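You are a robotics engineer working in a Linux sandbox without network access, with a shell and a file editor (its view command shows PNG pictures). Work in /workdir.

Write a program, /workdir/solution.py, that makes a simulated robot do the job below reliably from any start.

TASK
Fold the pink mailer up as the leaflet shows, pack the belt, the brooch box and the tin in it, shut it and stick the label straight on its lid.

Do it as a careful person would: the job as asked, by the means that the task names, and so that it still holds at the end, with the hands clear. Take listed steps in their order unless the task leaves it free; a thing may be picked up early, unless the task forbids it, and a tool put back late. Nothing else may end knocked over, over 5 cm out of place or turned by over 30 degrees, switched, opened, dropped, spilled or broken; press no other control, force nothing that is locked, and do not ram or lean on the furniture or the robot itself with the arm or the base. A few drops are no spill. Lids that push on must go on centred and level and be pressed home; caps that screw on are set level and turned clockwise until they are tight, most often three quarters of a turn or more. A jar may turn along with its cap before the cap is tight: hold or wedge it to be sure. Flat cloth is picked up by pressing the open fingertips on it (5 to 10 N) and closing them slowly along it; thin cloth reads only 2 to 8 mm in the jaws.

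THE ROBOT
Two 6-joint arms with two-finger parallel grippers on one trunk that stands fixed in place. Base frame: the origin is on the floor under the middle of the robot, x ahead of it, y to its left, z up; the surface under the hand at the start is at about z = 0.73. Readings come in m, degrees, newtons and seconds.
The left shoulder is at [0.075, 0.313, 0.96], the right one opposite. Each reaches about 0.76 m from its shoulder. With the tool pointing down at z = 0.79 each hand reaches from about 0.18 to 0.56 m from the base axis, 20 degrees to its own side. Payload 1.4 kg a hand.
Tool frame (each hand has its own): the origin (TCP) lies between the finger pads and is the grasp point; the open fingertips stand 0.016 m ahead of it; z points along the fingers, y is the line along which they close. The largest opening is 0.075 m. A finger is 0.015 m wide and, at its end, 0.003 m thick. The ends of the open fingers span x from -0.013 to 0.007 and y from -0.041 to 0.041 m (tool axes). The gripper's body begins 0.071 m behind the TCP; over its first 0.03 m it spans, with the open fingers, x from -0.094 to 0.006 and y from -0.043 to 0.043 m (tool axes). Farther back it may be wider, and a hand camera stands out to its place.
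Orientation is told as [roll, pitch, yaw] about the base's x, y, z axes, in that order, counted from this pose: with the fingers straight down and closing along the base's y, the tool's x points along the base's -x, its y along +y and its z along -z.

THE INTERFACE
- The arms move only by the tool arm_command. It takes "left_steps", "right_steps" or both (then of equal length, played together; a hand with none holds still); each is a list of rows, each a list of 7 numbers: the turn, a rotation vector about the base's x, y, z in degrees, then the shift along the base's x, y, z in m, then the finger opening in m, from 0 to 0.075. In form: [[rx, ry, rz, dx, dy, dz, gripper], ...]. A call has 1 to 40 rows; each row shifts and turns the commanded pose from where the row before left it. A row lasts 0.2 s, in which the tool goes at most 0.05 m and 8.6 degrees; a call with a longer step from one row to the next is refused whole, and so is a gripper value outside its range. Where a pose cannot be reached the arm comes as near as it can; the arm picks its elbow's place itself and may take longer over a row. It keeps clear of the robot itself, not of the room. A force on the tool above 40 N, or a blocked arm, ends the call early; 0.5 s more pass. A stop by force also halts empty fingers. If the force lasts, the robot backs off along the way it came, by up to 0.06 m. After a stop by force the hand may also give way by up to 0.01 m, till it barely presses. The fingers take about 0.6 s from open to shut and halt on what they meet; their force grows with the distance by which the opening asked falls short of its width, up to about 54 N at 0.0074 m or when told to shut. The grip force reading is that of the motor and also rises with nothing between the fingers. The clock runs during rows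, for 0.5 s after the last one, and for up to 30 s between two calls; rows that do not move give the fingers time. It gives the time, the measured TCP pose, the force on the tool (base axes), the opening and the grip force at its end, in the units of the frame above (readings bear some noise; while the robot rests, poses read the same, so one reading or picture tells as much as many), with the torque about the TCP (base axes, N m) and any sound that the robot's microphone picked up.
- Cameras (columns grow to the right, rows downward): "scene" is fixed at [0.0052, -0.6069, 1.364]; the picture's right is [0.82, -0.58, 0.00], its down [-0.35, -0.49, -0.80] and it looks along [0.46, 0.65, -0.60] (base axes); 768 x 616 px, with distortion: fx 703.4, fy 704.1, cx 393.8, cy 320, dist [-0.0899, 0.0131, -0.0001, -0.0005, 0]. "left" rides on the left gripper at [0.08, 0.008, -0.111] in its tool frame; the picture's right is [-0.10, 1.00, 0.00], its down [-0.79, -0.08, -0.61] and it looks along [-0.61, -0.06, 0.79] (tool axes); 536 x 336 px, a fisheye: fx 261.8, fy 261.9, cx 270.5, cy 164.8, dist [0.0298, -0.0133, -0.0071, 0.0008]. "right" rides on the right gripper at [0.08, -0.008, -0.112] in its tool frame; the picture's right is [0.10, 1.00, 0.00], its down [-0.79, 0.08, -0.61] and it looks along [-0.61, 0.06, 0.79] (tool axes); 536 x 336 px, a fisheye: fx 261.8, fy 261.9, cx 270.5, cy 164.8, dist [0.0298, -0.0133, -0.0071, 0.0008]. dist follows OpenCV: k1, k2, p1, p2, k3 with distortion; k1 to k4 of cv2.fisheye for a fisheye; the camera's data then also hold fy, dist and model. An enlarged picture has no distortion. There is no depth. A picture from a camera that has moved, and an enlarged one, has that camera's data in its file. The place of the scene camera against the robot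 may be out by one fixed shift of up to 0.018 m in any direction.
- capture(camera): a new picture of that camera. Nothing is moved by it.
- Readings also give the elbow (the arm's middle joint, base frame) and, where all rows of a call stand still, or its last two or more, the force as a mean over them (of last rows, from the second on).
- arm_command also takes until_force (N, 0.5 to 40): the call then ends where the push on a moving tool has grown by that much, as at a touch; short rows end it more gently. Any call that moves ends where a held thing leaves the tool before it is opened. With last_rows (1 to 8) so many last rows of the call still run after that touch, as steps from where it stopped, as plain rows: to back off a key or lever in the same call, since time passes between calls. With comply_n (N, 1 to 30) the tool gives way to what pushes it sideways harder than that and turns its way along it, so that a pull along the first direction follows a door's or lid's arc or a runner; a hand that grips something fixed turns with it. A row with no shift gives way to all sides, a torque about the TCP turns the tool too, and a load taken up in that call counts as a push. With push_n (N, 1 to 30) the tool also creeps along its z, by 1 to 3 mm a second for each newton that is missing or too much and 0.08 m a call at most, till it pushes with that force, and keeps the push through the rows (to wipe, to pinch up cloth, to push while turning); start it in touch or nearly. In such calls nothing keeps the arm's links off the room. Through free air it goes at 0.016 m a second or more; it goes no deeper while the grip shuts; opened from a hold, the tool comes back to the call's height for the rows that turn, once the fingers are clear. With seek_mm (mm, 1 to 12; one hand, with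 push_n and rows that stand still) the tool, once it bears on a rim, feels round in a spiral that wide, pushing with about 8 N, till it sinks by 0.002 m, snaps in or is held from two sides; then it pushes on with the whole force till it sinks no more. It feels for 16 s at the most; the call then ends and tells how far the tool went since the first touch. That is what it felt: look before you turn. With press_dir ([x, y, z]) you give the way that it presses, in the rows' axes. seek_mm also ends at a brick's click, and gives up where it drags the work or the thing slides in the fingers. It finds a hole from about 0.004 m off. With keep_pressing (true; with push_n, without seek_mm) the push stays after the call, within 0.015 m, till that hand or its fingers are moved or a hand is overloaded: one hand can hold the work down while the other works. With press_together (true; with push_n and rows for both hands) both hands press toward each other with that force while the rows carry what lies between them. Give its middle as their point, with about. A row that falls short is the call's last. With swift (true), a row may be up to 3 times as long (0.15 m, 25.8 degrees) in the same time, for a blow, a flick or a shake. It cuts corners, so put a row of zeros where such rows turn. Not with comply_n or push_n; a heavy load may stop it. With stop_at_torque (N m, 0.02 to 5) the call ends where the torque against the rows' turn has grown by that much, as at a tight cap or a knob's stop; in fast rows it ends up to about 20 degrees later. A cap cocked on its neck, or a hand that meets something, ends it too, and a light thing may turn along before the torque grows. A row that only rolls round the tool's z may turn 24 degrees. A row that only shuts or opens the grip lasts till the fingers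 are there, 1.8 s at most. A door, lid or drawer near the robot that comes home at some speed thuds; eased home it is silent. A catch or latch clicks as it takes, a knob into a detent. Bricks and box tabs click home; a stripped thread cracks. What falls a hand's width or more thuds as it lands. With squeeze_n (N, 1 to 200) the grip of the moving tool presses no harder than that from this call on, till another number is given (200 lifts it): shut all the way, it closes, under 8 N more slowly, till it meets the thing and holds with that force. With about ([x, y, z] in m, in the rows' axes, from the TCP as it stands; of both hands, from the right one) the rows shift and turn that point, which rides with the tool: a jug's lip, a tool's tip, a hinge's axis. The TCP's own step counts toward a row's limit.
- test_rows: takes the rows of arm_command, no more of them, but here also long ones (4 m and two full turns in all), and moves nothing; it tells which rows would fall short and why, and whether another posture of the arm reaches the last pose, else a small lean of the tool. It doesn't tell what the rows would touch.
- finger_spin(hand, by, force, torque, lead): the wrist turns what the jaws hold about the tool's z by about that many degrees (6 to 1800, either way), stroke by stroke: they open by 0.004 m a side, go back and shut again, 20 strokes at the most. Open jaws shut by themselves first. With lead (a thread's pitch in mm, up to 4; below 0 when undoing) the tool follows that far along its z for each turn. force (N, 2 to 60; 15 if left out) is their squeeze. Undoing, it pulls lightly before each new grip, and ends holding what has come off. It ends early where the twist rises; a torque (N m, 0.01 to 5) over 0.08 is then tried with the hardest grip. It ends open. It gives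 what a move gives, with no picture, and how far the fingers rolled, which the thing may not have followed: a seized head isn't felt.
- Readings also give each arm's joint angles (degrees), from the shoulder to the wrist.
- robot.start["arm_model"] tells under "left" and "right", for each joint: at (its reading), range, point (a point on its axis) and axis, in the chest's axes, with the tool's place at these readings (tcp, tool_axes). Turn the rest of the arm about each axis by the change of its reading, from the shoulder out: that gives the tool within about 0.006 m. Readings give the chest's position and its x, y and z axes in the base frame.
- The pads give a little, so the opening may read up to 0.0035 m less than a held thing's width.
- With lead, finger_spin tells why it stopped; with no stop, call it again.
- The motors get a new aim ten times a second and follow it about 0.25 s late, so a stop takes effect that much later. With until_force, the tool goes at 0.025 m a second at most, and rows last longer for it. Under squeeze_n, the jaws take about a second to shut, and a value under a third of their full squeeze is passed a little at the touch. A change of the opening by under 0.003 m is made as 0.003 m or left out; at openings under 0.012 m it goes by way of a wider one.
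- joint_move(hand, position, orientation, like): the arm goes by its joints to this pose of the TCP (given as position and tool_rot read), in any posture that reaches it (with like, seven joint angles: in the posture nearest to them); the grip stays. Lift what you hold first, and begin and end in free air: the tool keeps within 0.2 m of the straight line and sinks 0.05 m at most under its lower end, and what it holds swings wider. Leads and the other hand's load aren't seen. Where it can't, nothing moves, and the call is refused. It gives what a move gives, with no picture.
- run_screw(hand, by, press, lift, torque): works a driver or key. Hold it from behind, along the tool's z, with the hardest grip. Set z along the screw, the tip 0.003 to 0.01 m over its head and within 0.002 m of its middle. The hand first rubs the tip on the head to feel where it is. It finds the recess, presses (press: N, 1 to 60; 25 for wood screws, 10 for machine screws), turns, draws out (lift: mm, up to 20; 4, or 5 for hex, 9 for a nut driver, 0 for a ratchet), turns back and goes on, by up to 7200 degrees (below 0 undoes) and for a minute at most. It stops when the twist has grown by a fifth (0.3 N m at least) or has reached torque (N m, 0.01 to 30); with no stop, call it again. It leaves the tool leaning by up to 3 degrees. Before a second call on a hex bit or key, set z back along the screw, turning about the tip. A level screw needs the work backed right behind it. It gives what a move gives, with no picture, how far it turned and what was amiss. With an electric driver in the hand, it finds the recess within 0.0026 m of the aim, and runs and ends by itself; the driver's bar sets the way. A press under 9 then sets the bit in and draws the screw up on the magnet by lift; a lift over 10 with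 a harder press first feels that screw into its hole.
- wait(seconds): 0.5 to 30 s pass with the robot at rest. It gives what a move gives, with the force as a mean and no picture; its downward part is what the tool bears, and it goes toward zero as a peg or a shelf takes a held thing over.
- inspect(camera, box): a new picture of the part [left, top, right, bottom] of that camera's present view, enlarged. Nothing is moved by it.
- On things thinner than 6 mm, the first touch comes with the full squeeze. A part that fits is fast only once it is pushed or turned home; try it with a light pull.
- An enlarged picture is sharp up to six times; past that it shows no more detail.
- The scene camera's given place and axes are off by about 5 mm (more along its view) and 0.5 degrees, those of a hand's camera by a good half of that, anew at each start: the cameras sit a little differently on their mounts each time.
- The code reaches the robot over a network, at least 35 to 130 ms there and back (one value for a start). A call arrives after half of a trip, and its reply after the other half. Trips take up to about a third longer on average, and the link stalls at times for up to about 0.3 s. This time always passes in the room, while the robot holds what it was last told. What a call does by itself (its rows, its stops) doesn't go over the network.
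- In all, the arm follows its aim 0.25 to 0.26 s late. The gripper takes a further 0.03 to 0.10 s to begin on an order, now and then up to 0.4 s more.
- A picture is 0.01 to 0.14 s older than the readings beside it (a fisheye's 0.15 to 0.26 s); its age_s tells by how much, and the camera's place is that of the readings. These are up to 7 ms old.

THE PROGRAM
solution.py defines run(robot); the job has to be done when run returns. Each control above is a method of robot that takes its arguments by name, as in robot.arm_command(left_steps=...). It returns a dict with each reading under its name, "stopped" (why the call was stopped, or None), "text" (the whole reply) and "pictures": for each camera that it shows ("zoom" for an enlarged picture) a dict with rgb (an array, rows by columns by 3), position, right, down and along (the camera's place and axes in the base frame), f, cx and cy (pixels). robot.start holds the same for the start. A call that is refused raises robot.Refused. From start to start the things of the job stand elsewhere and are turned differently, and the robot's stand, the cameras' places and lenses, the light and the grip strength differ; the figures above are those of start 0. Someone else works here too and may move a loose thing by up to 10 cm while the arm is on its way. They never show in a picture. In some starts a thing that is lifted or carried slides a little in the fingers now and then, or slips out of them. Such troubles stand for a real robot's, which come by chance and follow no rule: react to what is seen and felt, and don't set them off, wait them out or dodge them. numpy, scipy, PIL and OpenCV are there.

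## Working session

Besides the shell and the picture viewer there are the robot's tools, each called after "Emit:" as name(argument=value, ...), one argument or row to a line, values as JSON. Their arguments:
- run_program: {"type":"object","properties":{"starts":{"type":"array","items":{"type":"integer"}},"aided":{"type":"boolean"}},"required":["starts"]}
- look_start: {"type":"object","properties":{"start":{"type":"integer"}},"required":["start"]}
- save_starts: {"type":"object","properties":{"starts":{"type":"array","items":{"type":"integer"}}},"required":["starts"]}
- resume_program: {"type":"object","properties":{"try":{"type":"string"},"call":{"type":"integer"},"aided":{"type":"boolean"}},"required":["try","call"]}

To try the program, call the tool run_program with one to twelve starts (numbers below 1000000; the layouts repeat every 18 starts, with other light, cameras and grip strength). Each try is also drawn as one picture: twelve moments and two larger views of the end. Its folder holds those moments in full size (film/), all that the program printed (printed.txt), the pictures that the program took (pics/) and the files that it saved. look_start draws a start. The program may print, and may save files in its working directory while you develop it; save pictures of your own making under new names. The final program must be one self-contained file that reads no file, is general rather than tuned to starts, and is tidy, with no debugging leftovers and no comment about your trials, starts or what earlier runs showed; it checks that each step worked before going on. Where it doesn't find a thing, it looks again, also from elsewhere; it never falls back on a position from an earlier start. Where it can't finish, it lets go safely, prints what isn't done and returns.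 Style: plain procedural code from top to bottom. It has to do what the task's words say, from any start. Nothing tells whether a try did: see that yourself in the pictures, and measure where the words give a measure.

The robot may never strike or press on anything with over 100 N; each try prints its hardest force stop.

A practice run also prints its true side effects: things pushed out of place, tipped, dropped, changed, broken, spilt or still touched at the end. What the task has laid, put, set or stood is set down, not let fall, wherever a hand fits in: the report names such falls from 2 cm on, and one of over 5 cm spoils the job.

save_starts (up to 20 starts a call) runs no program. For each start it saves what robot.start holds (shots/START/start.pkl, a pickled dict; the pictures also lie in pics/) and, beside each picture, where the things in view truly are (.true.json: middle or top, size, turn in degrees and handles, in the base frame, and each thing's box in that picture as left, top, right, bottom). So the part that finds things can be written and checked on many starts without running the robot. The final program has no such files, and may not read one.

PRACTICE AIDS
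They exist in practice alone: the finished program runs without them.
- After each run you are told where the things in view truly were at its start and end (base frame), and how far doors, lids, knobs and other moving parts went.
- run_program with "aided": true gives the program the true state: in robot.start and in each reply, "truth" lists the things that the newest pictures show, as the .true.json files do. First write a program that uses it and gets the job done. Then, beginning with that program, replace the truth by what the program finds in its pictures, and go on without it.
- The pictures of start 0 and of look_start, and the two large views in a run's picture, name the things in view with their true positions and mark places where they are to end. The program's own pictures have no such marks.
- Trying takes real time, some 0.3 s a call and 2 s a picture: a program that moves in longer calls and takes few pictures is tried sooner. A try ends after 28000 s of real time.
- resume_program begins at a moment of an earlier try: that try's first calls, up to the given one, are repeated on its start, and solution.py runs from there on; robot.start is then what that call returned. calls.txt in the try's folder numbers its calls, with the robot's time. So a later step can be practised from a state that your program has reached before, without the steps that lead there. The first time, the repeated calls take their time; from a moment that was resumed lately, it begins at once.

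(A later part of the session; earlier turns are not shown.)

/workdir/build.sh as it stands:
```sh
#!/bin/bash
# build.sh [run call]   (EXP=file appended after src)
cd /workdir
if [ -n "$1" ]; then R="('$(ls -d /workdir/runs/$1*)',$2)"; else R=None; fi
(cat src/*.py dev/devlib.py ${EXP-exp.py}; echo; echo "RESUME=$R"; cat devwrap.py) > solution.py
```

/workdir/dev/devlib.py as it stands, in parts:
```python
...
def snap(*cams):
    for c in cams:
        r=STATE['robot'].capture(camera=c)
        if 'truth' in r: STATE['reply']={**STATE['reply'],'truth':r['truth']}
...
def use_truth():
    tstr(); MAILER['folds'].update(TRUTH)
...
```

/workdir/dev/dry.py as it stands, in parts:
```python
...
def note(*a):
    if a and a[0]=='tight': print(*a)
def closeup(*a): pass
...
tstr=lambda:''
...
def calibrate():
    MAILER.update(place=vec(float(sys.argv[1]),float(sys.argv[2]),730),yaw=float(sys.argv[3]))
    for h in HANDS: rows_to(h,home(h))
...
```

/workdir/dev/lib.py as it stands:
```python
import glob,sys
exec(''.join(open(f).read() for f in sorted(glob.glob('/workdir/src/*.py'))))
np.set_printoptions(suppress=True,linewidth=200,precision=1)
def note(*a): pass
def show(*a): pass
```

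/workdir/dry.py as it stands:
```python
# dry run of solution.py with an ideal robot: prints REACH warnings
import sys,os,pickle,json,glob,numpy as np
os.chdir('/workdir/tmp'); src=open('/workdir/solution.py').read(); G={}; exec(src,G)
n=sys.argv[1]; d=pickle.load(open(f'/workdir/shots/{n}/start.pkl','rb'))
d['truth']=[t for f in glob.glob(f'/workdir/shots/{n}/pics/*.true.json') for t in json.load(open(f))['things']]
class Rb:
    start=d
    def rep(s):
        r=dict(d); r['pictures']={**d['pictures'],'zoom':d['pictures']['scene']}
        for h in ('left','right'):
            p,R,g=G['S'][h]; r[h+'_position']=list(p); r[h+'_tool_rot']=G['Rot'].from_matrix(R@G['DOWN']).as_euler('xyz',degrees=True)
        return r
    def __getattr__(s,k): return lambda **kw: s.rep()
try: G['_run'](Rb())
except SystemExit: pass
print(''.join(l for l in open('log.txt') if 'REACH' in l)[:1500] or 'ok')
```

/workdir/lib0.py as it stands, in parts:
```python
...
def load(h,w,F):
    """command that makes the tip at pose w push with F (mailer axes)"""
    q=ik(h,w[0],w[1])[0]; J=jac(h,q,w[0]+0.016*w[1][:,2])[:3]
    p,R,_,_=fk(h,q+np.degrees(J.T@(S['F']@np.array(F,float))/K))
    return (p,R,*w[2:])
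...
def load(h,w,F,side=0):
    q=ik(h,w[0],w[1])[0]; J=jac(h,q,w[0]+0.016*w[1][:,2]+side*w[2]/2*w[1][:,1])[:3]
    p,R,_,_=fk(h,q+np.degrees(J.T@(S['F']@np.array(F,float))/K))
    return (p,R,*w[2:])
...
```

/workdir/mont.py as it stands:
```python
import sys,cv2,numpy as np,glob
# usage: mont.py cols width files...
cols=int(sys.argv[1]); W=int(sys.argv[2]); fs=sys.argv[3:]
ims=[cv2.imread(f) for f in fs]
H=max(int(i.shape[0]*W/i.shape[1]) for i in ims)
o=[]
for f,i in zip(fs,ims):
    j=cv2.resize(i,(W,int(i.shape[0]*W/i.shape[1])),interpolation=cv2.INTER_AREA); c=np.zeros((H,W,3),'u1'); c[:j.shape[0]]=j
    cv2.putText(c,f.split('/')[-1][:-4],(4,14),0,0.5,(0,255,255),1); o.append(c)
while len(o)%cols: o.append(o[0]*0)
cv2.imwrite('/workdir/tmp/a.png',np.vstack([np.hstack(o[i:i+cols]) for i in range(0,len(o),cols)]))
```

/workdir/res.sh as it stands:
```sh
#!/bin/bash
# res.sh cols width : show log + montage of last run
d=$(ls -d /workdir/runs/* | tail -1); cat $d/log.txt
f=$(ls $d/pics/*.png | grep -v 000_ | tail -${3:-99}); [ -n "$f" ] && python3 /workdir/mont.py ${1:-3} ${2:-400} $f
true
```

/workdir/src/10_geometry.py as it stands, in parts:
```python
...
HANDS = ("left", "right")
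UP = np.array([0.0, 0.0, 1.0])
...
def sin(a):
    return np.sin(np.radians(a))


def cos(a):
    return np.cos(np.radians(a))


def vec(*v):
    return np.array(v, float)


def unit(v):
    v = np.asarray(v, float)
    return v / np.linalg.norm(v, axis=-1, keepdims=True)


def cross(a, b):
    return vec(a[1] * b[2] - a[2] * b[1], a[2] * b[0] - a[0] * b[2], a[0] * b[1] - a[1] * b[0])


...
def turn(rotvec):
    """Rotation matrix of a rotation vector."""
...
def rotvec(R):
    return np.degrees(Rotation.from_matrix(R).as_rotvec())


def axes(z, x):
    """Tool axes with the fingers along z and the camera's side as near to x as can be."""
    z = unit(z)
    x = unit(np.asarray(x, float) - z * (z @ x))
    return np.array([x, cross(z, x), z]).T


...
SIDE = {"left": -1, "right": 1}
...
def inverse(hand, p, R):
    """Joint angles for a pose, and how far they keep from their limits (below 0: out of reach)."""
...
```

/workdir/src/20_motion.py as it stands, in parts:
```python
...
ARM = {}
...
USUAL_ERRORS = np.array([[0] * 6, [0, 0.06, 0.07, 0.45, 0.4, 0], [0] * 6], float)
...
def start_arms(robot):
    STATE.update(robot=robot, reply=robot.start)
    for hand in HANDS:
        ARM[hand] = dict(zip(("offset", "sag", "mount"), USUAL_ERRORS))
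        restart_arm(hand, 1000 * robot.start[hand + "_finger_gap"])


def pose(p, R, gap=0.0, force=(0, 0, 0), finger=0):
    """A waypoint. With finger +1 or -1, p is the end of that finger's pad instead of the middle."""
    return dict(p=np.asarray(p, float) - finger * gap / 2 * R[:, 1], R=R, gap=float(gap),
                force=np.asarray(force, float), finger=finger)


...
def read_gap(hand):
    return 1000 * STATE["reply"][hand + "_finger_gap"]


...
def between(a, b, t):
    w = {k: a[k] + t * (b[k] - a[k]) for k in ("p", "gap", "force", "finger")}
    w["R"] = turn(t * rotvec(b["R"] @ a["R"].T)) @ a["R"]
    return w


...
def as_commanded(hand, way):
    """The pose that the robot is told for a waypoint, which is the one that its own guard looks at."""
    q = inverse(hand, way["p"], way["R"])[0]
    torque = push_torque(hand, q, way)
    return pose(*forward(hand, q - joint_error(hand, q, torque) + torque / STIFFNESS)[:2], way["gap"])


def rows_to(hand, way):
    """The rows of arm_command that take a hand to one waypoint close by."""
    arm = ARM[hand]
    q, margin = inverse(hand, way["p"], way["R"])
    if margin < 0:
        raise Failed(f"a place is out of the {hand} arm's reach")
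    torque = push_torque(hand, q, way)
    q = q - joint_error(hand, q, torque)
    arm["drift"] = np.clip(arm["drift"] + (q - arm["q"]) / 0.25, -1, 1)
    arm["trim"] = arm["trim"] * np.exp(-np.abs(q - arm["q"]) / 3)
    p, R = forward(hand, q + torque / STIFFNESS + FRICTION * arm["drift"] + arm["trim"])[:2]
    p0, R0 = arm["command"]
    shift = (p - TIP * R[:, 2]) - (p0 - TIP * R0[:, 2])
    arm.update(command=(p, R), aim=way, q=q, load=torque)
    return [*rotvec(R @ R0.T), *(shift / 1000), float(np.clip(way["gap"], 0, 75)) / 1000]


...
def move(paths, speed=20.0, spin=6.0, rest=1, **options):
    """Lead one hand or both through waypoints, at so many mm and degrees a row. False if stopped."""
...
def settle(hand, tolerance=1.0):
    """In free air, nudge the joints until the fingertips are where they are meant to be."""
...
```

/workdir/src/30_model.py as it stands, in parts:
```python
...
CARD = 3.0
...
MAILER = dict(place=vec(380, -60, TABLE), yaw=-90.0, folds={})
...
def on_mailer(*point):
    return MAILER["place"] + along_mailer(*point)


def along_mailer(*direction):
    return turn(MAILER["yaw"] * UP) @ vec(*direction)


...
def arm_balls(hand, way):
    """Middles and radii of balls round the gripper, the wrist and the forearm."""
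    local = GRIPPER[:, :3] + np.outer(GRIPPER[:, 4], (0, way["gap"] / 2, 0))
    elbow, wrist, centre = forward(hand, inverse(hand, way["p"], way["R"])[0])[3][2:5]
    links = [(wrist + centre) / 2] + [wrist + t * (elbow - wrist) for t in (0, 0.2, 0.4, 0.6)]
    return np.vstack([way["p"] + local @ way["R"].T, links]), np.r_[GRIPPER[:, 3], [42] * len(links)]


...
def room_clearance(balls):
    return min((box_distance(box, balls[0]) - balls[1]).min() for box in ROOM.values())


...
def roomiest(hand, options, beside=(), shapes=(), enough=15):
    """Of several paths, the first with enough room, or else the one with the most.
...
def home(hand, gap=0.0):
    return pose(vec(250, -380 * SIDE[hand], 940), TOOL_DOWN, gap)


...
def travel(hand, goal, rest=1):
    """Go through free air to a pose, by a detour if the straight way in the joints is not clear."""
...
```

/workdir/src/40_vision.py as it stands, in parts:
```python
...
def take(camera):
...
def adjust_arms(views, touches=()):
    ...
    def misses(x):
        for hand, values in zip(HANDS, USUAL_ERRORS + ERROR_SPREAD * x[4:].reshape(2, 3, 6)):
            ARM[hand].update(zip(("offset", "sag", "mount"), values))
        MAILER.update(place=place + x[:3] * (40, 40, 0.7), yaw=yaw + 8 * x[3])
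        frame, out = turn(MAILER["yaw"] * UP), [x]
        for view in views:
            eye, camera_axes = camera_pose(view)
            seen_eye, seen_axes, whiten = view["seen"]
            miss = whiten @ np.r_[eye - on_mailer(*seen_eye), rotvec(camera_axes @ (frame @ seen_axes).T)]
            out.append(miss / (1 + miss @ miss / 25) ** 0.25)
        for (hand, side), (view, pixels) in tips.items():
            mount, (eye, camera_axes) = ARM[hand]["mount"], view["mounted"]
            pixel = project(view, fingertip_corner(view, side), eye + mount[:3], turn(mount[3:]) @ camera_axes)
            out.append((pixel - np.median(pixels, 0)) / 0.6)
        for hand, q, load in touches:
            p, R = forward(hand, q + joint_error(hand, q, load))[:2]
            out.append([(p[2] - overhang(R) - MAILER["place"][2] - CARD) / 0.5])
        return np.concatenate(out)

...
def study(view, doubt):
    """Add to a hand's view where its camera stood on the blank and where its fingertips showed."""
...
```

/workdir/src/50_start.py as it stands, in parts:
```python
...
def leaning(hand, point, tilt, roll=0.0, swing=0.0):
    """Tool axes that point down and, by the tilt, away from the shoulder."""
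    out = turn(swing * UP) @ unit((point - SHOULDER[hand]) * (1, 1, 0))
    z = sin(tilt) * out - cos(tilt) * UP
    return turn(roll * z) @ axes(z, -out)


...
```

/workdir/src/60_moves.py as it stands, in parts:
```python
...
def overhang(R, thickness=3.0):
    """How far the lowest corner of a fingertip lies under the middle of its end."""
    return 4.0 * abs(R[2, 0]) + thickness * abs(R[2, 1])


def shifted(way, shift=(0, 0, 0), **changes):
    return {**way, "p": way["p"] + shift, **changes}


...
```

View /workdir/runs/026_start13/film.png

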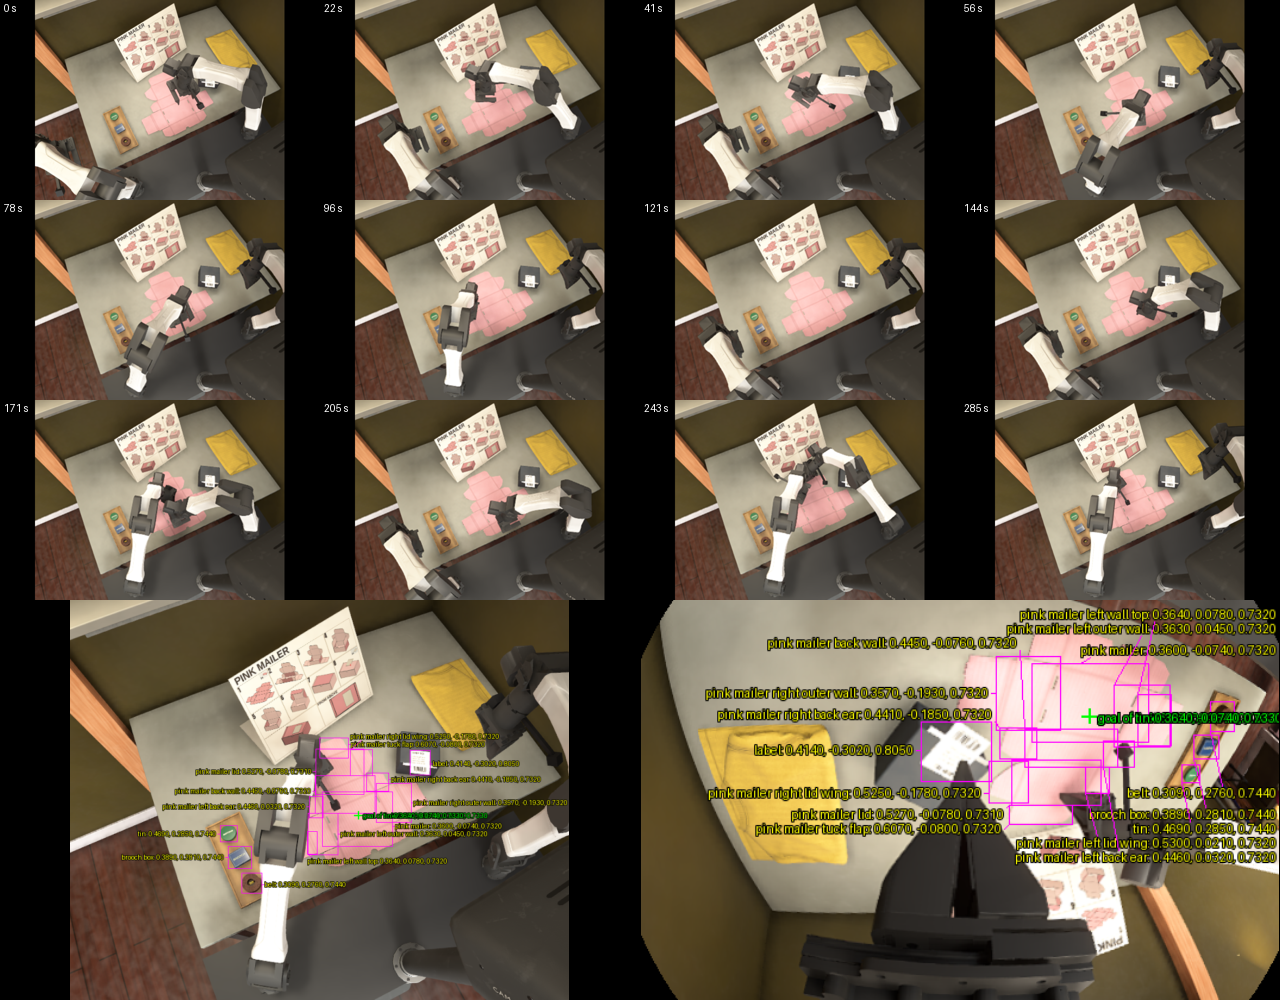

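```bash
cd /workdir && python3 - <<'E'
import re
s=open('src/40_vision.py').read()
s=s.replace("""            out.append([(p[2] - overhang(R) - MAILER["place"][2] - CARD) / 0.5])""","""            miss = (p[2] - overhang(R) - MAILER["place"][2] - CARD) / 0.5
            out.append([miss / (1 + miss ** 2 / 9) ** 0.4])""")
open('src/40_vision.py','w').write(s)
s=open('src/20_motion.py').read()
s=s.replace("""    w["R"] = turn(t * rotvec(b["R"] @ a["R"].T)) @ a["R"]
    return w""","""    return {**b, **w, "R": turn(t * rotvec(b["R"] @ a["R"].T)) @ a["R"]}""")
s=s.replace("""float(np.clip(way["gap"], 0, 75)) / 1000]""","""float(np.clip(way.get("shut", way["gap"]), 0, 75)) / 1000]""")
open('src/20_motion.py','w').write(s)
E
cat > exp.py <<'E'
def relook(h='right'):
    p=on_mailer(60*SIDE[h],-70,120); travel(h,pose(p,leaning(h,p,10,0,-15*SIDE[h])),rest=2); v=take(h); ok=study(v,6)
    se,sA,_=v['seen']; Rm=v['axes']@sA.T; MAILER['yaw']=rotvec(Rm)[2]; pl=v['eye']-Rm@se; MAILER['place']=vec(pl[0],pl[1],MAILER['place'][2]); note('look',pl,rotvec(Rm))
def pry_path(point,normal,side,top,away=4.0,down=20.0):
    point,normal=on_mailer(*point,0),along_mailer(*unit(normal),0)
    R=axes(-cos(2.3)*UP-sin(2.3)*normal,side*cross(normal,UP))
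    A=-int(np.sign(normal@R[:,1])); heel=point+(away-75)*normal+CARD*UP; hinge=cross(normal,UP)
    def at(lift=0,gap=75,F=0,share=1,angle=0,**k):
        return dict(pose(heel+lift*UP,turn(angle*hinge)@R,gap,-F*UP,A),finger=A*share,**k)
    g=75-away
    return [at(25),at(5),at(-1,share=0),at(F=down,share=0.3),at(gap=g,F=down,share=0.3,shut=g-8),*(at(gap=g,F=down,angle=a,shut=g-8) for a in np.arange(0,top+1,4.0))],A
def pry(hand,point,normal,top=28,squeeze=12,**how):
    opts=[pry_path(point,normal,s,top,**how) for s in (1,-1)]
    path=roomiest(hand,[o[0] for o in opts]); A=[o[1] for o in opts if o[0] is path][0]
    travel(hand,path[0],rest=0); move({hand:path[1]},speed=8); settle(hand)
    move({hand:path[2:4]},speed=3); show(hand,'land',-A)
    move({hand:path[4]},speed=2,rest=5,squeeze_n=squeeze); show(hand,f'shut {read_gap(hand):.1f}',-A)
    for i in range(5,len(path),2):
        move({hand:path[i:i+2]},spin=2); snap(hand); show(hand,f'up {read_gap(hand):.1f}',-A)
    w=shifted(path[-1],force=np.zeros(3),shut=75)
    move({hand:[w,shifted(w,10*UP),shifted(w,40*UP)]},speed=8,squeeze_n=200)
def run(robot):
    start_arms(robot)
    views=calibrate()
    L,Rr='left','right'
    def done(h):
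        travel(h,home(h)); closeup(); use_truth(); note(tstr())
    pry(Rr,(40,-114.7),(0,-1)); done(Rr)
    pry(L,(-214.5,0),(-1,0)); done(L)
    pry(L,(-101,111.6),(0,1)); done(L)
E
./build.sh 026 115 && python3 dev/dry.py 347 -66 -88
```

```text
ok
```

Emit:
resume_program(
  try="026_start13",
  call=115,
  aided=true,
)

```text
start 13: the program ran to its end; ended at 247 s after 99 calls; force stops 1, the hardest at 40 N; side effects: none; picture: runs/027_start13/film.png
truly, at the start (base frame, m): pink mailer middle [0.347, -0.066, 0.731], turned -88.0 degrees; belt middle [0.309, 0.276, 0.744], turned -87.0 degrees; pink mailer inside top [0.351, -0.066, 0.733], turned -88.0 degrees; brooch box middle [0.389, 0.281, 0.744], turned -83.0 degrees; tin middle [0.469, 0.285, 0.744], turned -87.0 degrees; label middle [0.414, -0.302, 0.805], turned -121.0 degrees; pink mailer front wall middle [0.263, -0.068, 0.731], turned to 0.0 degrees (shut 90.0, open 0.0); pink mailer back wall middle [0.432, -0.064, 0.731], turned to -0.0 degrees (shut 90.0, open 0.0); pink mailer right outer wall middle [0.35, -0.185, 0.731], turned to -0.0 degrees (shut 90.0, open 0.0); pink mailer right front ear middle [0.267, -0.177, 0.731], turned to -0.0 degrees (shut 90.0, open 0.0); pink mailer left outer wall middle [0.344, 0.053, 0.731], turned to -0.0 degrees (shut 90.0, open 0.0); pink mailer left front ear middle [0.261, 0.041, 0.731], turned to -0.0 degrees (shut 90.0, open 0.0); pink mailer right wall top middle [0.351, -0.219, 0.731], turned to 0.0 degrees (shut 90.0, open 0.0); pink mailer right back ear middle [0.433, -0.172, 0.731], turned to 0.0 degrees (shut 90.0, open 0.0); pink mailer left back ear middle [0.427, 0.045, 0.731], turned to 0.0 degrees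 (shut 90.0, open 0.0); pink mailer left wall top middle [0.343, 0.087, 0.731], turned to 0.0 degrees (shut 90.0, open 0.0)
truly, at the end (base frame, m): pink mailer middle [0.349, -0.066, 0.732], turned -88.0 degrees; belt middle [0.309, 0.276, 0.744], turned -87.0 degrees; pink mailer inside top [0.353, -0.066, 0.733], turned -88.0 degrees; brooch box middle [0.389, 0.281, 0.744], turned -83.0 degrees; tin middle [0.469, 0.285, 0.744], turned -87.0 degrees; label middle [0.414, -0.302, 0.805], turned -121.0 degrees; pink mailer right inner wall middle [0.354, -0.252, 0.732], turned to -0.0 degrees (shut 90.0, open 0.0); order tray middle [0.389, 0.281, 0.736], turned -87.0 degrees; label feeder middle [0.453, -0.326, 0.767], turned -121.0 degrees; pink mailer right wall top middle [0.353, -0.219, 0.732], turned to -0.0 degrees (shut 90.0, open 0.0); pink mailer right front ear middle [0.269, -0.177, 0.734], turned to 0.0 degrees (shut 90.0, open 0.0); pink mailer right outer wall middle [0.352, -0.185, 0.732], turned to 0.1 degrees (shut 90.0, open 0.0); pink mailer left inner wall middle [0.343, 0.12, 0.734], turned to 3.4 degrees (shut 90.0, open 0.0); pink mailer right back ear middle [0.435, -0.172, 0.735], turned to 0.0 degrees (shut 90.0, open 0.0); pink mailer front wall middle [0.265, -0.069, 0.734], turned to 4.5 degrees (shut 90.0, open 0.0); pink mailer left wall top middle [0.344, 0.087, 0.732], turned to 0.7 degrees (shut 90.0, open 0.0)
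truly, parts that move: pink mailer front wall turns from 90 (shut) to 0 (open) degrees: 0 at the start, -0.2 to 13.1 on the way, 4.5 at the end; pink mailer back wall turns from 90 (shut) to 0 (open) degrees: -0 at the start, -0 to 22.9 on the way, 6.5 at the end; pink mailer right outer wall turns from 90 (shut) to 0 (open) degrees: -0 at the start, -0 to 0.2 on the way, 0.1 at the end; pink mailer right front ear turns from 90 (shut) to 0 (open) degrees: -0 at the start, -0 to 0.1 on the way, 0 at the end; pink mailer left outer wall turns from 90 (shut) to 0 (open) degrees: -0 at the start, -0.2 to 0.5 on the way, 0 at the end; pink mailer left front ear turns from 90 (shut) to 0 (open) degrees: -0 at the start, -0 to 0.5 on the way, 0.5 at the end; pink mailer right wall top turns from 90 (shut) to 0 (open) degrees: 0 at the start, 0 to 0 on the way, -0 at the end; pink mailer right back ear turns from 90 (shut) to 0 (open) degrees: 0 at the start, 0 to 0 on the way, 0 at the end
```

```bash
cd /workdir && ./res.sh 6 260 18
```

```text
41 calibration views right 10
73 calibration views left 10
78 press l aim [-180.   -0.    3.] is [-181.2   -2.1   -0.2] M[347 -66 732] -88 t0 
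84 press l aim [-40.   85.    3.6] is [-40.2  83.1   0.9] M[347 -66 732] -88 t0 
90 press l aim [-40. -85.   3.] is [-40.7 -87.7   1.4] M[347 -66 731] -88 t0 
99 press r aim [180.   0.   3.] is [180.4  -3.6  10.1] M[347 -66 732] -88 t0 
105 press r aim [40. 85.  3.] is [39.1 82.3  1.4] M[347 -66 732] -88 t0 
111 press r aim [ 40. -85.   3.] is [ 39.4 -87.    2.8] M[347 -66 732] -88 t0 
115 calibrated [350.9 -66.7 730.3] -88.9 [(array([ 0.9, -0.3, -0.1, -1.6,  2.2,  0.9]), array([-0.4,  2.8, -2. , -0. , -0.1, -0.2])), (array([-0.4, -0.4,  0.1, -0.8,  0.1,  1.4]), array([-2. ,  1.3,  6.6, -0. , -0.1, -0.1]))]
115 touch misses [np.float64(-1.6), np.float64(-0.3), np.float64(0.2), np.float64(7.7), np.float64(-0.6), np.float64(0.4)]
127 settle right 3 [-2.8 -1.7 -0.2]
129 STOP stopped in row 6 (right hand): the force on the tool passed its limit at 40 N (the readings are from after the stop); the commanded pose is now the measured one
129 land r aim [  38.1 -118.3    1.4] is [  38.1 -118.     1.4] M[347 -66 732] -88 t0 
131 shut 68.8 r aim [  40.  -114.6    0.2] is [  37.8 -114.8    1.6] M[347 -66 731] -88 t0 
134 up 68.4 r aim [  40.  -114.7    5.1] is [  37.8 -114.3    5.4] M[347 -66 731] -88 t0 fw=4
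137 up 68.0 r aim [  40.  -113.7   15. ] is [  38.6 -113.6   15.4] M[347 -66 731] -88 t0 fw=13
140 up 63.1 r aim [  40.  -111.3   24.6] is [  39.1 -109.8   24.8] M[349 -66 732] -88 t0 fw=4
143 up 63.1 r aim [  40.  -107.7   33.8] is [  39.7 -106.4   34.4] M[349 -66 732] -88 t0 fw=4
148 M[349 -66 732] -88 t0 fw=4
160 settle left 3 [ 0.   1.  -0.3]
162 land l aim [-218.4    0.    -0. ] is [-218.8   -0.5   -0.5] M[349 -66 732] -88 t0 fw=4
164 shut 71.1 l aim [-214.4   -0.     0.2] is [-215.1   -0.9   -0.4] M[349 -65 731] -88 t0 fw=4 lwt=1
167 up 69.9 l aim [-214.5    0.     5.1] is [-213.8   -1.1    4.3] M[349 -65 731] -88 t0 fw=4 liw=2 lwt=3
170 up 69.2 l aim [-213.5   -0.    15. ] is [-212.6   -1.6   14.7] M[349 -65 731] -88 t0 fw=4 liw=8 lwt=7
173 up 68.8 l aim [-211.1    0.    24.6] is [-210.3   -1.9   25.1] M[349 -65 731] -88 t0 fw=4 liw=13 lwt=12
176 up 64.2 l aim [-207.5   -0.    33.8] is [-205.8   -2.4   33.1] M[349 -66 731] -88 t0 fw=4 liw=19 lwt=13
181 M[349 -66 732] -88 t0 fw=4 liw=3 lwt=1
193 settle left 3 [-2.9  1.  -0.7]
195 land l aim [-101.   115.5   -0. ] is [-100.5  116.1    0.6] M[349 -66 731] -88 t0 fw=4 liw=3 lwt=1
197 shut 71.8 l aim [-101.   111.5    0.2] is [-99.4 113.3   1.1] M[350 -66 732] -88 t0 fw=4 liw=3 lwt=1
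200 up 71.4 l aim [-101.   111.6    5.1] is [-98.8 112.5   6.3] M[350 -66 732] -88 t0 bw=5 fw=4 lbe=2 liw=3 lwt=1
203 up 69.5 l aim [-101.   110.6   15. ] is [-98.7 111.6  16.4] M[350 -66 732] -88 t0 bw=14 fw=4 lbe=9 liw=3 lwt=1
206 up 68.8 l aim [-101.   108.2   24.6] is [-99.1 108.6  25.2] M[350 -66 732] -88 t0 bw=23 fw=4 lbe=10 liw=3 lwt=1
209 up 61.6 l aim [-101.   104.6   33.8] is [-99.3 103.1  33. ] M[349 -66 732] -88 t0 bw=6 fw=4 liw=3 lwt=1 l=-2
214 M[349 -66 732] -88 t0 fw=4 liw=3 lwt=1
```

```bash
cd /workdir && cat > dev/rep.py <<'E'
# python3 dev/rep.py RUN first last : readings of calls
import sys,pickle,glob,numpy as np
np.set_printoptions(suppress=True,precision=1,linewidth=200)
d=glob.glob('/workdir/runs/'+sys.argv[1]+'*')[0]; f=open(d+'/replies.pkl','rb'); a,b=int(sys.argv[2]),int(sys.argv[3])
for n in range(b+1):
    k,kw,r=pickle.load(f)
    if n>=a and k in('arm_command','wait'):
        for h in('left','right'):
            if h+'_steps' in kw or k=='wait': print(n,h[0],len(kw.get(h+'_steps',[])),'t',r['time'],1000*np.array(r[h+'_position']),'F',np.array(r[h+'_wrist_force']),'T',np.array(r[h+'_wrist_torque']).round(2).tolist(),'gap',round(1000*r[h+'_finger_gap'],1),r[h+'_grasp_force'],r['stopped'] or '',r.get('sound',''))
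E
python3 dev/rep.py 027 119 143; python3 dev/rep.py 027 158 178;python3 dev/rep.py 027 191 210
```

```text
119 r 4 t 161.8 [ 268.1 -107.7  751.9] F [-0.4  0.1  1.2] T [0.01, 0.02, 0.0] gap 74.5 0.0  
121 r 1 t 162.8 [ 269.3 -109.3  752.3] F [-0.1  0.8 -0.3] T [-0.03, -0.05, -0.03] gap 74.5 0.0  
123 r 1 t 163.8 [ 271.7 -106.8  754.9] F [-2.1 -2.2  1.2] T [0.0, -0.03, -0.04] gap 74.5 0.1  
125 r 1 t 164.8 [ 266.2 -109.2  751.7] F [-0.7  0.7 -0.3] T [-0.03, 0.01, 0.06] gap 74.5 0.1  
127 r 1 t 165.9 [ 271.4 -105.9  753.4] F [ 0.5  0.7 -0.5] T [-0.04, -0.01, -0.03] gap 74.5 0.2  
129 r 7 t 167.7 [ 268.9 -105.3  749.6] F [0.1 0.8 0.6] T [-0.02, -0.02, 0.0] gap 74.5 0.0 stopped in row 6 (right hand): the force on the tool passed its limit at 40 N (the readings are from after the stop); the commanded pose is now the measured one 
131 r 9 t 170.3 [ 267.3 -106.1  747.3] F [-1.7 -0.1 24.9] T [0.05, -0.42, 0.06] gap 68.8 12.6  
133 r 4 t 172.0 [ 268.  -106.   749.1] F [-2.3  1.7 24.1] T [0.04, -1.03, 0.14] gap 68.4 11.9  
136 r 5 t 173.9 [ 271.2 -106.   754.2] F [-1.1  2.9 23.1] T [0.08, -1.02, 0.09] gap 68.0 10.3  
139 r 5 t 176.4 [ 274.8 -105.8  758.5] F [ 0.6  2.9 20.9] T [0.08, -0.66, 0.03] gap 63.1 0.0  
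142 r 5 t 178.4 [ 279.5 -105.8  762.3] F [ 1.7  1.3 20.2] T [0.12, -0.59, 0.05] gap 63.1 0.1  
158 l 1 t 194.7 [343.7 115.8 756.9] F [-0.2 -0.2 -1.5] T [-0.03, 0.01, -0.01] gap 74.9 0.1  
160 l 1 t 195.7 [342.3 116.1 755.6] F [ 1.4 -0.8 -0.8] T [0.01, 0.02, -0.02] gap 74.9 0.0  
162 l 7 t 198.0 [340.5 119.  746.4] F [ 0.5 -1.6 24.6] T [0.24, -0.14, -0.06] gap 74.9 0.1  
164 l 6 t 200.0 [340.3 117.3 746.5] F [ 1.4  0.1 23.1] T [-0.3, -0.17, -0.04] gap 71.1 7.1  
166 l 4 t 201.6 [340.1 116.1 749. ] F [ 0.4  1.2 22.2] T [-0.85, -0.18, 0.01] gap 69.9 15.7  
169 l 5 t 203.7 [340.  113.2 754.3] F [ 1.8  0.2 21.5] T [-0.8, -0.19, 0.05] gap 69.2 13.4  
172 l 5 t 205.7 [340.2 109.6 759.1] F [ 0.5 -0.2 21.2] T [-0.74, -0.2, -0.05] gap 68.8 9.9  
175 l 5 t 207.7 [340.1 106.5 762.4] F [ 2.  -1.  19.1] T [-0.56, -0.12, -0.03] gap 64.2 4.9  
178 l 11 t 210.9 [344.9 105.5 805.3] F [ 0.7 -0.3 -1. ] T [-0.02, -0.04, 0.01] gap 74.9 0.1  
191 l 1 t 225.0 [425.1  37.4 756.8] F [-4.9  3.4 -0.1] T [0.0, 0.01, -0.02] gap 74.9 0.0  
193 l 1 t 226.0 [427.2  39.  754.8] F [ 1.3 -1.8  0.9] T [0.06, 0.03, 0.01] gap 74.9 0.0  
195 l 7 t 228.2 [423.3  40.3 744.5] F [ 2.5 -1.9 22.4] T [0.07, 0.24, 0.04] gap 74.9 0.0  
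197 l 6 t 230.2 [422.1  39.3 745. ] F [ 2.2 -2.2 20.5] T [0.06, 0.45, -0.01] gap 71.8 11.4  
199 l 4 t 231.8 [420.9  38.7 747.2] F [ 3.5 -3.1 22.4] T [0.05, 0.83, 0.04] gap 71.4 9.8  
202 l 5 t 234.6 [418.5  39.1 750.9] F [ 1.1  0.4 22.1] T [0.02, 0.8, 0.01] gap 69.5 13.0  
205 l 5 t 236.6 [414.5  39.9 753.4] F [ 1.9 -1.8 22.5] T [-0.01, 0.87, 0.05] gap 68.8 8.9  
208 l 5 t 239.1 [412.   40.2 755.4] F [-0.3 -0.4 22.7] T [-0.07, 0.57, -0.02] gap 61.6 0.0  
```

View /workdir/tmp/a.png

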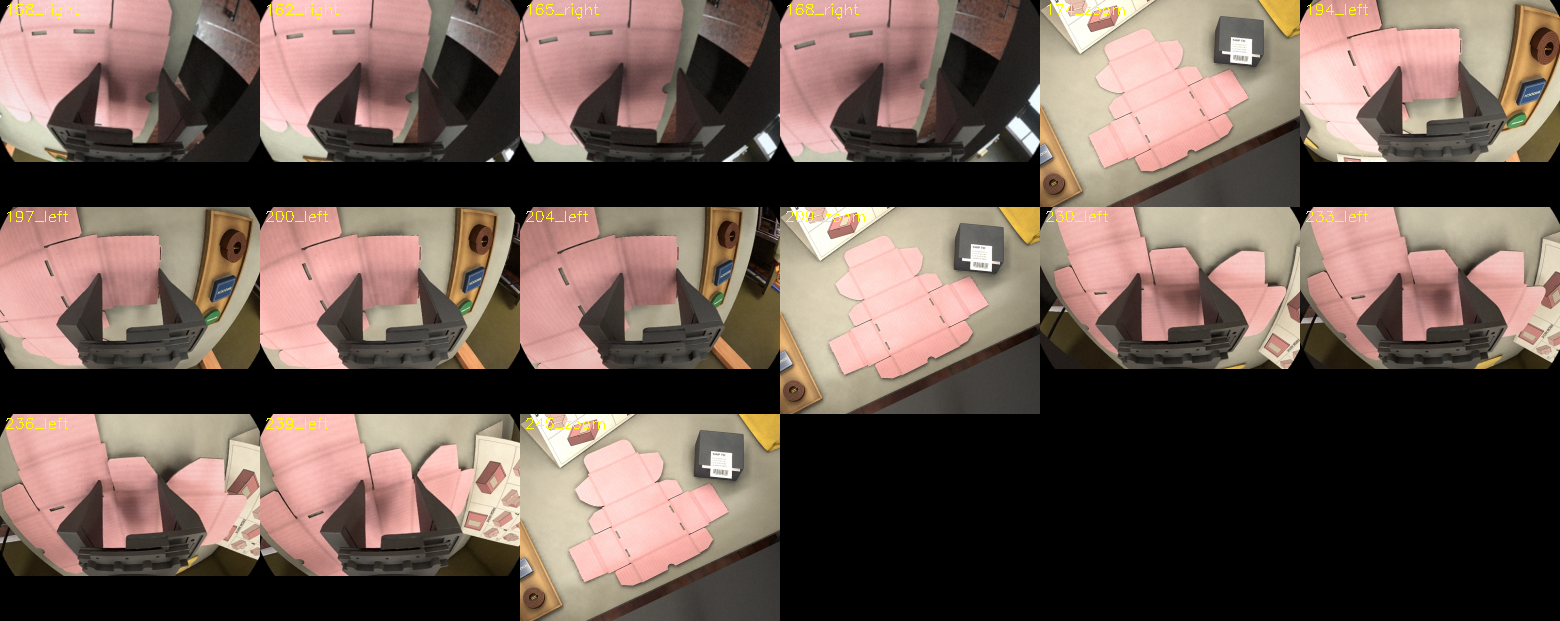

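```bash
cd /workdir
cat > dev/s_pry.py <<'E'
exec(open('/workdir/dev/lib.py').read())
import json,pickle
for h in HANDS: ARM[h]=dict(zip(("offset","sag","mount"),USUAL_ERRORS))
def lay(s):
    for f in glob.glob(f'/workdir/shots/{s}/**/*.true.json',recursive=True):
        T=json.load(open(f)); T=T['things'] if isinstance(T,dict) and 'things' in T else T
        for t in T:
            if t['name']=='pink mailer': return 1000*vec(*t['centre'][:2]),t['yaw']
def maxphi(h,point,normal,side,lean=0):
    point,normal=on_mailer(*point,0),along_mailer(*normal,0); hinge=cross(normal,UP)
    R=turn(lean*normal)@axes(-UP,side*hinge); A=-int(np.sign(normal@R[:,1])); heel=point-71*normal+3*UP
    for a in range(0,70,5):
        w=pose(heel,turn(a*hinge)@R,66,-16*UP,A); c=as_commanded(h,w)
        if min(inverse(h,w['p'],w['R'])[1],inverse(h,c['p'],c['R'])[1])<2 or room_clearance(arm_balls(h,w))<5: return a-5
    return 65
if __name__=='__main__':
  for s in range(18):
    p,y=lay(s); MAILER.update(place=vec(*p,730),yaw=y)
    f=lambda h,pts,n:max(maxphi(h,q,n,sd) for q in pts for sd in(1,-1))
    print(s,p.astype(int),int(y),'front',[f(h,[(x,-114.7) for x in(-60,-30,30,60)],(0,-1)) for h in HANDS],'back',[f(h,[(101*SIDE[h],111.6)],(0,1)) for h in HANDS],
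      'side own',[f(h,[(214.5*SIDE[h],0)],(SIDE[h],0)) for h in HANDS],'cross',[f(h,[(-214.5*SIDE[h],0)],(-SIDE[h],0)) for h in HANDS])
E
python3 dev/s_pry.py
```

```text
0 [393 -79] -114 front [25, 50] back [-5, 65] side own [30, 50] cross [-5, -5]
1 [470 -51] -54 front [20, 25] back [65, -5] side own [30, -5] cross [-5, -5]
2 [272  52] -105 front [55, 45] back [45, 45] side own [65, -5] cross [-5, -5]
3 [342 -30] -108 front [35, 55] back [65, 65] side own [55, 50] cross [-5, -5]
4 [344 -44] -98 front [35, 50] back [65, 65] side own [45, 55] cross [-5, 65]
5 [ 410 -113] -86 front [15, 40] back [-5, 65] side own [25, 65] cross [-5, 65]
6 [333 -42] -52 front [65, 40] back [65, 65] side own [-5, 65] cross [-5, -5]
7 [ 461 -117] -95 front [5, 35] back [-5, 65] side own [5, 50] cross [-5, -5]
8 [501 -44] -52 front [5, 20] back [65, -5] side own [25, -5] cross [-5, -5]
9 [297 -24] -96 front [45, 55] back [55, 50] side own [50, 55] cross [0, 65]
10 [330  -8] -109 front [40, 55] back [65, 65] side own [60, 50] cross [-5, -5]
11 [ 459 -152] -127 front [0, 45] back [-5, 65] side own [-5, 45] cross [-5, -5]
12 [ 312 -157] -88 front [25, 55] back [60, 50] side own [30, 65] cross [-5, 65]
13 [347 -66] -88 front [35, 45] back [65, 65] side own [40, 60] cross [-5, 65]
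14 [ 433 -158] -78 front [-5, 35] back [-5, 65] side own [15, 65] cross [-5, 65]
15 [ 377 -116] -81 front [25, 45] back [65, 60] side own [30, 65] cross [-5, 65]
16 [414 -95] -99 front [15, 40] back [65, 65] side own [25, 55] cross [-5, -5]
17 [442 -47] -81 front [25, 30] back [65, 65] side own [30, 50] cross [-5, -5]
```

```bash
cd /workdir && cat dev/s_blade.py | head -40; cat > exp.py <<'E'
def pry_path(point,normal,side,top,chord,away=4.0,down=16.0,lean=4.0):
    point,normal=on_mailer(*point,0),along_mailer(*unit(normal),0)
    R=axes(-cos(2.3)*UP-sin(2.3)*normal,side*cross(normal,UP))
    A=-int(np.sign(normal@R[:,1])); heel=point+(away-75)*normal+CARD*UP; hinge=cross(normal,UP)
    def at(lift=0,gap=75,F=0,H=0,share=1,angle=0,**k):
        return dict(pose(heel+lift*UP,turn(angle*hinge)@R,gap,-F*UP-H*normal,A),finger=A*share,**k)
    g=75-away
    return [at(25),at(5),at(-1,share=0),at(F=down/2,share=0.3),at(F=down,share=0.3),at(gap=g,F=down,H=lean,share=0.3,shut=chord-4),*(at(gap=g-a/12,F=down,H=lean,angle=a,shut=chord-4) for a in np.arange(0,top+1,4.0))],A
def pry(hand,point,normal,chord,top=52,squeeze=10,**how):
    while True:
        opts=[pry_path(point,normal,s,top,chord,**how) for s in (1,-1)]
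        try: path=roomiest(hand,[o[0] for o in opts]); break
        except Failed: top-=4
    A=[o[1] for o in opts if o[0] is path][0]
    travel(hand,path[0],rest=0); move({hand:path[1]},speed=8); settle(hand)
    move({hand:path[2:4]},speed=2); move({hand:path[4]}); show(hand,'land',-A)
    move({hand:path[5]},speed=2,rest=5,squeeze_n=squeeze); show(hand,f'shut {read_gap(hand):.1f}',-A)
    for i in range(6,len(path),2):
        move({hand:path[i:i+2]},spin=2); snap(hand); show(hand,f'up {read_gap(hand):.1f}',-A)
    w=shifted(path[-1],force=np.zeros(3),shut=75)
    move({hand:[w,shifted(w,-10*w['R'][:,2]),shifted(w,-40*w['R'][:,2]+20*UP)]},speed=8,squeeze_n=200)
def run(robot):
    start_arms(robot)
    views=calibrate()
    L,Rr='left','right'
    def done(h):
        travel(h,home(h)); closeup(); use_truth(); note(tstr())
    pry(L,(-100,111.6),(0,1),58); done(L)
    pry(Rr,(40,-114.7),(0,-1),61); done(Rr)
    pry(L,(-214.5,0),(-1,0),65); done(L)
E
./build.sh 026 115 && python3 dev/dry.py 347 -66 -88
```

```text
exec(open('/workdir/dev/lib.py').read())
d=np.arange(0,88,2.); half=np.interp(d,(0,30,70,87),(3,10,27,36)); far=np.interp(d,(0,51,71),(-6,-55,-94))
PTS=np.vstack([np.c_[6+(far-6)*t,s*half,-d] for t in np.linspace(0,1,7) for s in(1,-1)])
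def blade(p,psi,rho,s):
    z=vec(-s*cos(p)*cos(psi),cos(p)*sin(psi),-sin(p)); R=axes(z,(0,-1,0)); return turn(rho*s*z)@R
hand='left'; s=-1
for x0,y0,yaw in((350,0,-90),(390,-60,-90),(350,40,-90)):
  MAILER.update(place=vec(x0,y0,TABLE),yaw=yaw); print(x0,y0,yaw)
  for th in(5,15,30,45,60,90,120,150,168):
    sp=vec(0,cos(th),sin(th)); n=vec(0,-sin(th),cos(th)); res=[]
    for r0 in(50,62,72):
      for p in range(10,61,5):
        for psi in range(-30,31,10):
          for rho in(-30,-15,0,15,30):
            R=blade(p,psi,rho,s); Q=vec(s*66,0,0)+r0*sp+PTS@R.T
            X,r,h=s*Q[:,0],Q@sp,Q@n
            on=(X<np.where(r<61,85,77.5)); k=np.argmax(np.where(on,h,-99)); off=h[k]+1.5; h=h-off+1.5; rc=r[k]
            ear=(X>85)&(X<134)&(r<58.5)&(r>3); ea=np.degrees(np.arctan2(h[ear],X[ear]-85)).max() if ear.any() else -90
            L=np.hypot(X-77.5,h); wg=(X>77.5)&(r>63)&(r<158)&(L<np.interp(r,(63.5,64.7,70.4,81.4,94.7,108,140,158),(0,7.5,19,32,43,51,51,0))); wa=np.degrees(np.arctan2(h[wg],X[wg]-77.5)).max() if wg.any() else -90
            tip=vec(s*66,54,1.5)+r0*sp-off*n
            w=pose(on_mailer(*tip),turn(yaw*UP)@R)
            m=inverse(hand,w['p'],w['R'])[1]
            if m<4 or ea>8: continue
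            mm,rr=arm_balls(hand,w); c=(mm[:,2]-rr-TABLE)[np.r_[GRIPPER[:,2]<-25,[True]*5]].min()
            if c<8: continue
            res.append((max(wa,5)+max(rc-70,0)+p/50+abs(rho)/20+abs(psi)/20,r0,p,psi,rho,round(m),round(c),round(wa),round(ea),round(rc),round(tip[2])))
    print(' th',th,*[r[1:] for r in sorted(res)[:2]])
tight right 0
tight right 1.3318037811828844
['right'] [array([ 40. , -67.1,  27. ])] ik,hands,cmd hands,room [ 10.6 357.1 369.1 108.6]Traceback (most recent call last):
  File "/workdir/dev/dry.py", line 26, in <module>
    run(Rb()); print('ok')
    ~~~^^^^^^
  File "<string>", line 29, in run
  File "<string>", line 21, in pry
  File "<string>", line 272, in move
  File "<string>", line 224, in rows_to
Failed: a place is out of the right arm's reach
```

Emit:
resume_program(
  try="026_start13",
  call=115,
  aided=true,
)

```text
start 13: the program crashed; ended at 223 s after 81 calls; force stops 0; side effects: order box is still touched; picture: runs/028_start13/film.png
truly, at the start (base frame, m): pink mailer middle [0.347, -0.066, 0.731], turned -88.0 degrees; belt middle [0.309, 0.276, 0.744], turned -87.0 degrees; pink mailer inside top [0.351, -0.066, 0.733], turned -88.0 degrees; brooch box middle [0.389, 0.281, 0.744], turned -83.0 degrees; tin middle [0.469, 0.285, 0.744], turned -87.0 degrees; label middle [0.414, -0.302, 0.805], turned -121.0 degrees; pink mailer front wall middle [0.263, -0.068, 0.731], turned to 0.0 degrees (shut 90.0, open 0.0); pink mailer back wall middle [0.432, -0.064, 0.731], turned to -0.0 degrees (shut 90.0, open 0.0); pink mailer right outer wall middle [0.35, -0.185, 0.731], turned to -0.0 degrees (shut 90.0, open 0.0); pink mailer right front ear middle [0.267, -0.177, 0.731], turned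 to -0.0 degrees (shut 90.0, open 0.0); pink mailer left outer wall middle [0.344, 0.053, 0.731], turned to -0.0 degrees (shut 90.0, open 0.0); pink mailer left front ear middle [0.261, 0.041, 0.731], turned to -0.0 degrees (shut 90.0, open 0.0); pink mailer right wall top middle [0.351, -0.219, 0.731], turned to 0.0 degrees (shut 90.0, open 0.0); pink mailer right back ear middle [0.433, -0.172, 0.731], turned to 0.0 degrees (shut 90.0, open 0.0); pink mailer left back ear middle [0.427, 0.045, 0.731], turned to 0.0 degrees (shut 90.0, open 0.0); pink mailer left wall top middle [0.343, 0.087, 0.731], turned to 0.0 degrees (shut 90.0, open 0.0)
truly, at the end (base frame, m): pink mailer middle [0.345, -0.065, 0.731], turned -88.0 degrees; belt middle [0.309, 0.276, 0.744], turned -87.0 degrees; pink mailer inside top [0.349, -0.065, 0.733], turned -88.0 degrees; brooch box middle [0.389, 0.281, 0.744], turned -83.0 degrees; tin middle [0.469, 0.285, 0.744], turned -87.0 degrees; label middle [0.414, -0.302, 0.805], turned -121.0 degrees; pink mailer front wall middle [0.261, -0.068, 0.733], turned to 3.1 degrees (shut 90.0, open 0.0); pink mailer right front ear middle [0.265, -0.177, 0.733], turned to 0.0 degrees (shut 90.0, open 0.0); pink mailer right outer wall middle [0.349, -0.184, 0.732], turned to 0.4 degrees (shut 90.0, open 0.0); pink mailer right wall top middle [0.35, -0.218, 0.732], turned to -0.0 degrees (shut 90.0, open 0.0); pink mailer back wall middle [0.43, -0.063, 0.733], turned to 3.0 degrees (shut 90.0, open 0.0); pink mailer right back ear middle [0.431, -0.172, 0.733], turned to 0.0 degrees (shut 90.0, open 0.0); pink mailer right inner wall middle [0.351, -0.251, 0.732], turned to -0.0 degrees (shut 90.0, open 0.0); pink mailer left front ear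 middle [0.259, 0.041, 0.733], turned to 0.5 degrees (shut 90.0, open 0.0); pink mailer left outer wall middle [0.341, 0.053, 0.732], turned to 0.0 degrees (shut 90.0, open 0.0); pink mailer left wall top middle [0.34, 0.087, 0.732], turned to 0.1 degrees (shut 90.0, open 0.0)
truly, parts that move: pink mailer front wall turns from 90 (shut) to 0 (open) degrees: 0 at the start, 0 to 14.7 on the way, 3.1 at the end; pink mailer back wall turns from 90 (shut) to 0 (open) degrees: -0 at the start, -0 to 12.9 on the way, 3 at the end; pink mailer right outer wall turns from 90 (shut) to 0 (open) degrees: -0 at the start, -0 to 0.4 on the way, 0.4 at the end; pink mailer right front ear turns from 90 (shut) to 0 (open) degrees: -0 at the start, -0 to -0 on the way, 0 at the end; pink mailer left outer wall turns from 90 (shut) to 0 (open) degrees: -0 at the start, -0 to 0.3 on the way, 0 at the end; pink mailer left front ear turns from 90 (shut) to 0 (open) degrees: -0 at the start, -0 to 0.5 on the way, 0.5 at the end; pink mailer right wall top turns from 90 (shut) to 0 (open) degrees: 0 at the start, 0 to 0 on the way, -0 at the end; pink mailer right back ear turns from 90 (shut) to 0 (open) degrees: 0 at the start, 0 to 0 on the way, 0 at the end
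Traceback (most recent call last):
  File "solution.py", line 1066, in run
    _run(W())
    ~~~~^^^^^
  File "solution.py", line 1027, in run
    pry(Rr,(40,-114.7),(0,-1),61); done(Rr)
    ~~~^^^^^^^^^^^^^^^^^^^^^^^^^^
  File "solution.py", line 1019, in pry
    move({hand:[w,shifted(w,-10*w['R'][:,2]),shifted(w,-40*w['R'][:,2]+20*UP)]},speed=8,squeeze_n=200)
    ~~~~^^^^^^^^^^^^^^^^^^^^^^^^^^^^^^^^^^^^^^^^^^^^^^^^^^^^^^^^^^^^^^^^^^^^^^^^^^^^^^^^^^^^^^^^^^^^^^
  File "solution.py", line 272, in move
    rows[hand] += [rows_to(hand, between(path[i - 1], path[i], (k + 1) / count)) for k in range(count)]
                   ~~~~~~~^^^^^^^^^^^^^^^^^^^^^^^^^^^^^^^^^^^^^^^^^^^^^^^^^^^^^^
  File "solution.py", line 224, in rows_to
    raise Failed(f"a place is out of the {hand} arm's reach")
<run_path>.Failed: a place is out of the right arm's reach
```

```bash
cd /workdir && ./res.sh 7 220 28 | tail -n +11
```

```text
127 settle left 3 [ 0.2 -0.4 -0.1]
131 land l aim [-100.   115.5   -0. ] is [-98.4 116.3   0.6] M[347 -66 731] -88 t0 
133 shut 68.0 l aim [-100.   111.5    0.2] is [-98.1 110.7   1.4] M[347 -66 732] -88 t0 
136 up 67.6 l aim [-100.   111.2    5.1] is [-97.4 110.8   6.7] M[347 -66 732] -89 t0 bw=5 lbe=1
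139 up 67.3 l aim [-100.   109.6   14.8] is [-97.1 110.1  15.6] M[347 -66 732] -89 t0 bw=13 lbe=6
142 up 54.3 l aim [-100.   106.7   24.1] is [-96.9  97.7  21.7] M[345 -66 732] -89 t0 bw=3 l=-1
145 up 54.3 l aim [-100.   102.5   32.8] is [-96.7  94.9  29.4] M[345 -66 732] -89 t0 bw=3 l=-1
148 up 54.3 l aim [-100.    97.2   40.7] is [-96.4  90.6  36.8] M[345 -66 732] -89 t0 bw=3 l=-1
151 up 54.3 l aim [-100.    90.9   47.8] is [-96.8  85.1  43.1] M[345 -66 732] -89 t0 bw=3 l=-1
154 up 54.0 l aim [-100.    83.7   53.8] is [-96.9  78.5  48.5] M[345 -66 732] -89 t0 bw=3 l=-1
159 M[344 -66 732] -88 t0 
159 tight right 0
159 tight right 0.4
169 settle right 3 [0.3 0.  0.4]
173 land r aim [  40.  -118.6   -0. ] is [  39.3 -118.2    1.4] M[344 -66 731] -88 t0 bw=3
175 shut 73.3 r aim [  40.  -114.6    0.2] is [  40.8 -118.2    1.8] M[344 -66 731] -88 t0 bw=3
178 up 73.0 r aim [  40.  -114.3    5.1] is [  40.6 -117.9    6.7] M[344 -66 731] -88 t0 bw=3 fw=5
181 up 72.6 r aim [  40.  -112.7   14.8] is [  41.6 -116.7   17.3] M[345 -66 731] -88 t0 bw=3 fw=15
184 up 57.0 r aim [  40.  -109.8   24.1] is [  41.9 -103.1   22.7] M[345 -65 731] -88 t0 bw=3 fw=3
187 up 57.0 r aim [  40.  -105.6   32.8] is [  43.  -100.1   30.8] M[345 -65 731] -88 t0 bw=3 fw=3
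190 up 57.0 r aim [  40.  -100.3   40.7] is [ 43.  -96.1  38.8] M[345 -65 731] -88 t0 bw=3 fw=3
193 up 57.0 r aim [ 40.  -94.   47.8] is [ 43.  -90.8  45.8] M[345 -65 731] -88 t0 bw=3 fw=3
196 up 57.0 r aim [ 40.  -90.5  51. ] is [ 43.  -88.1  48.5] M[345 -65 731] -88 t0 bw=3 fw=3
```

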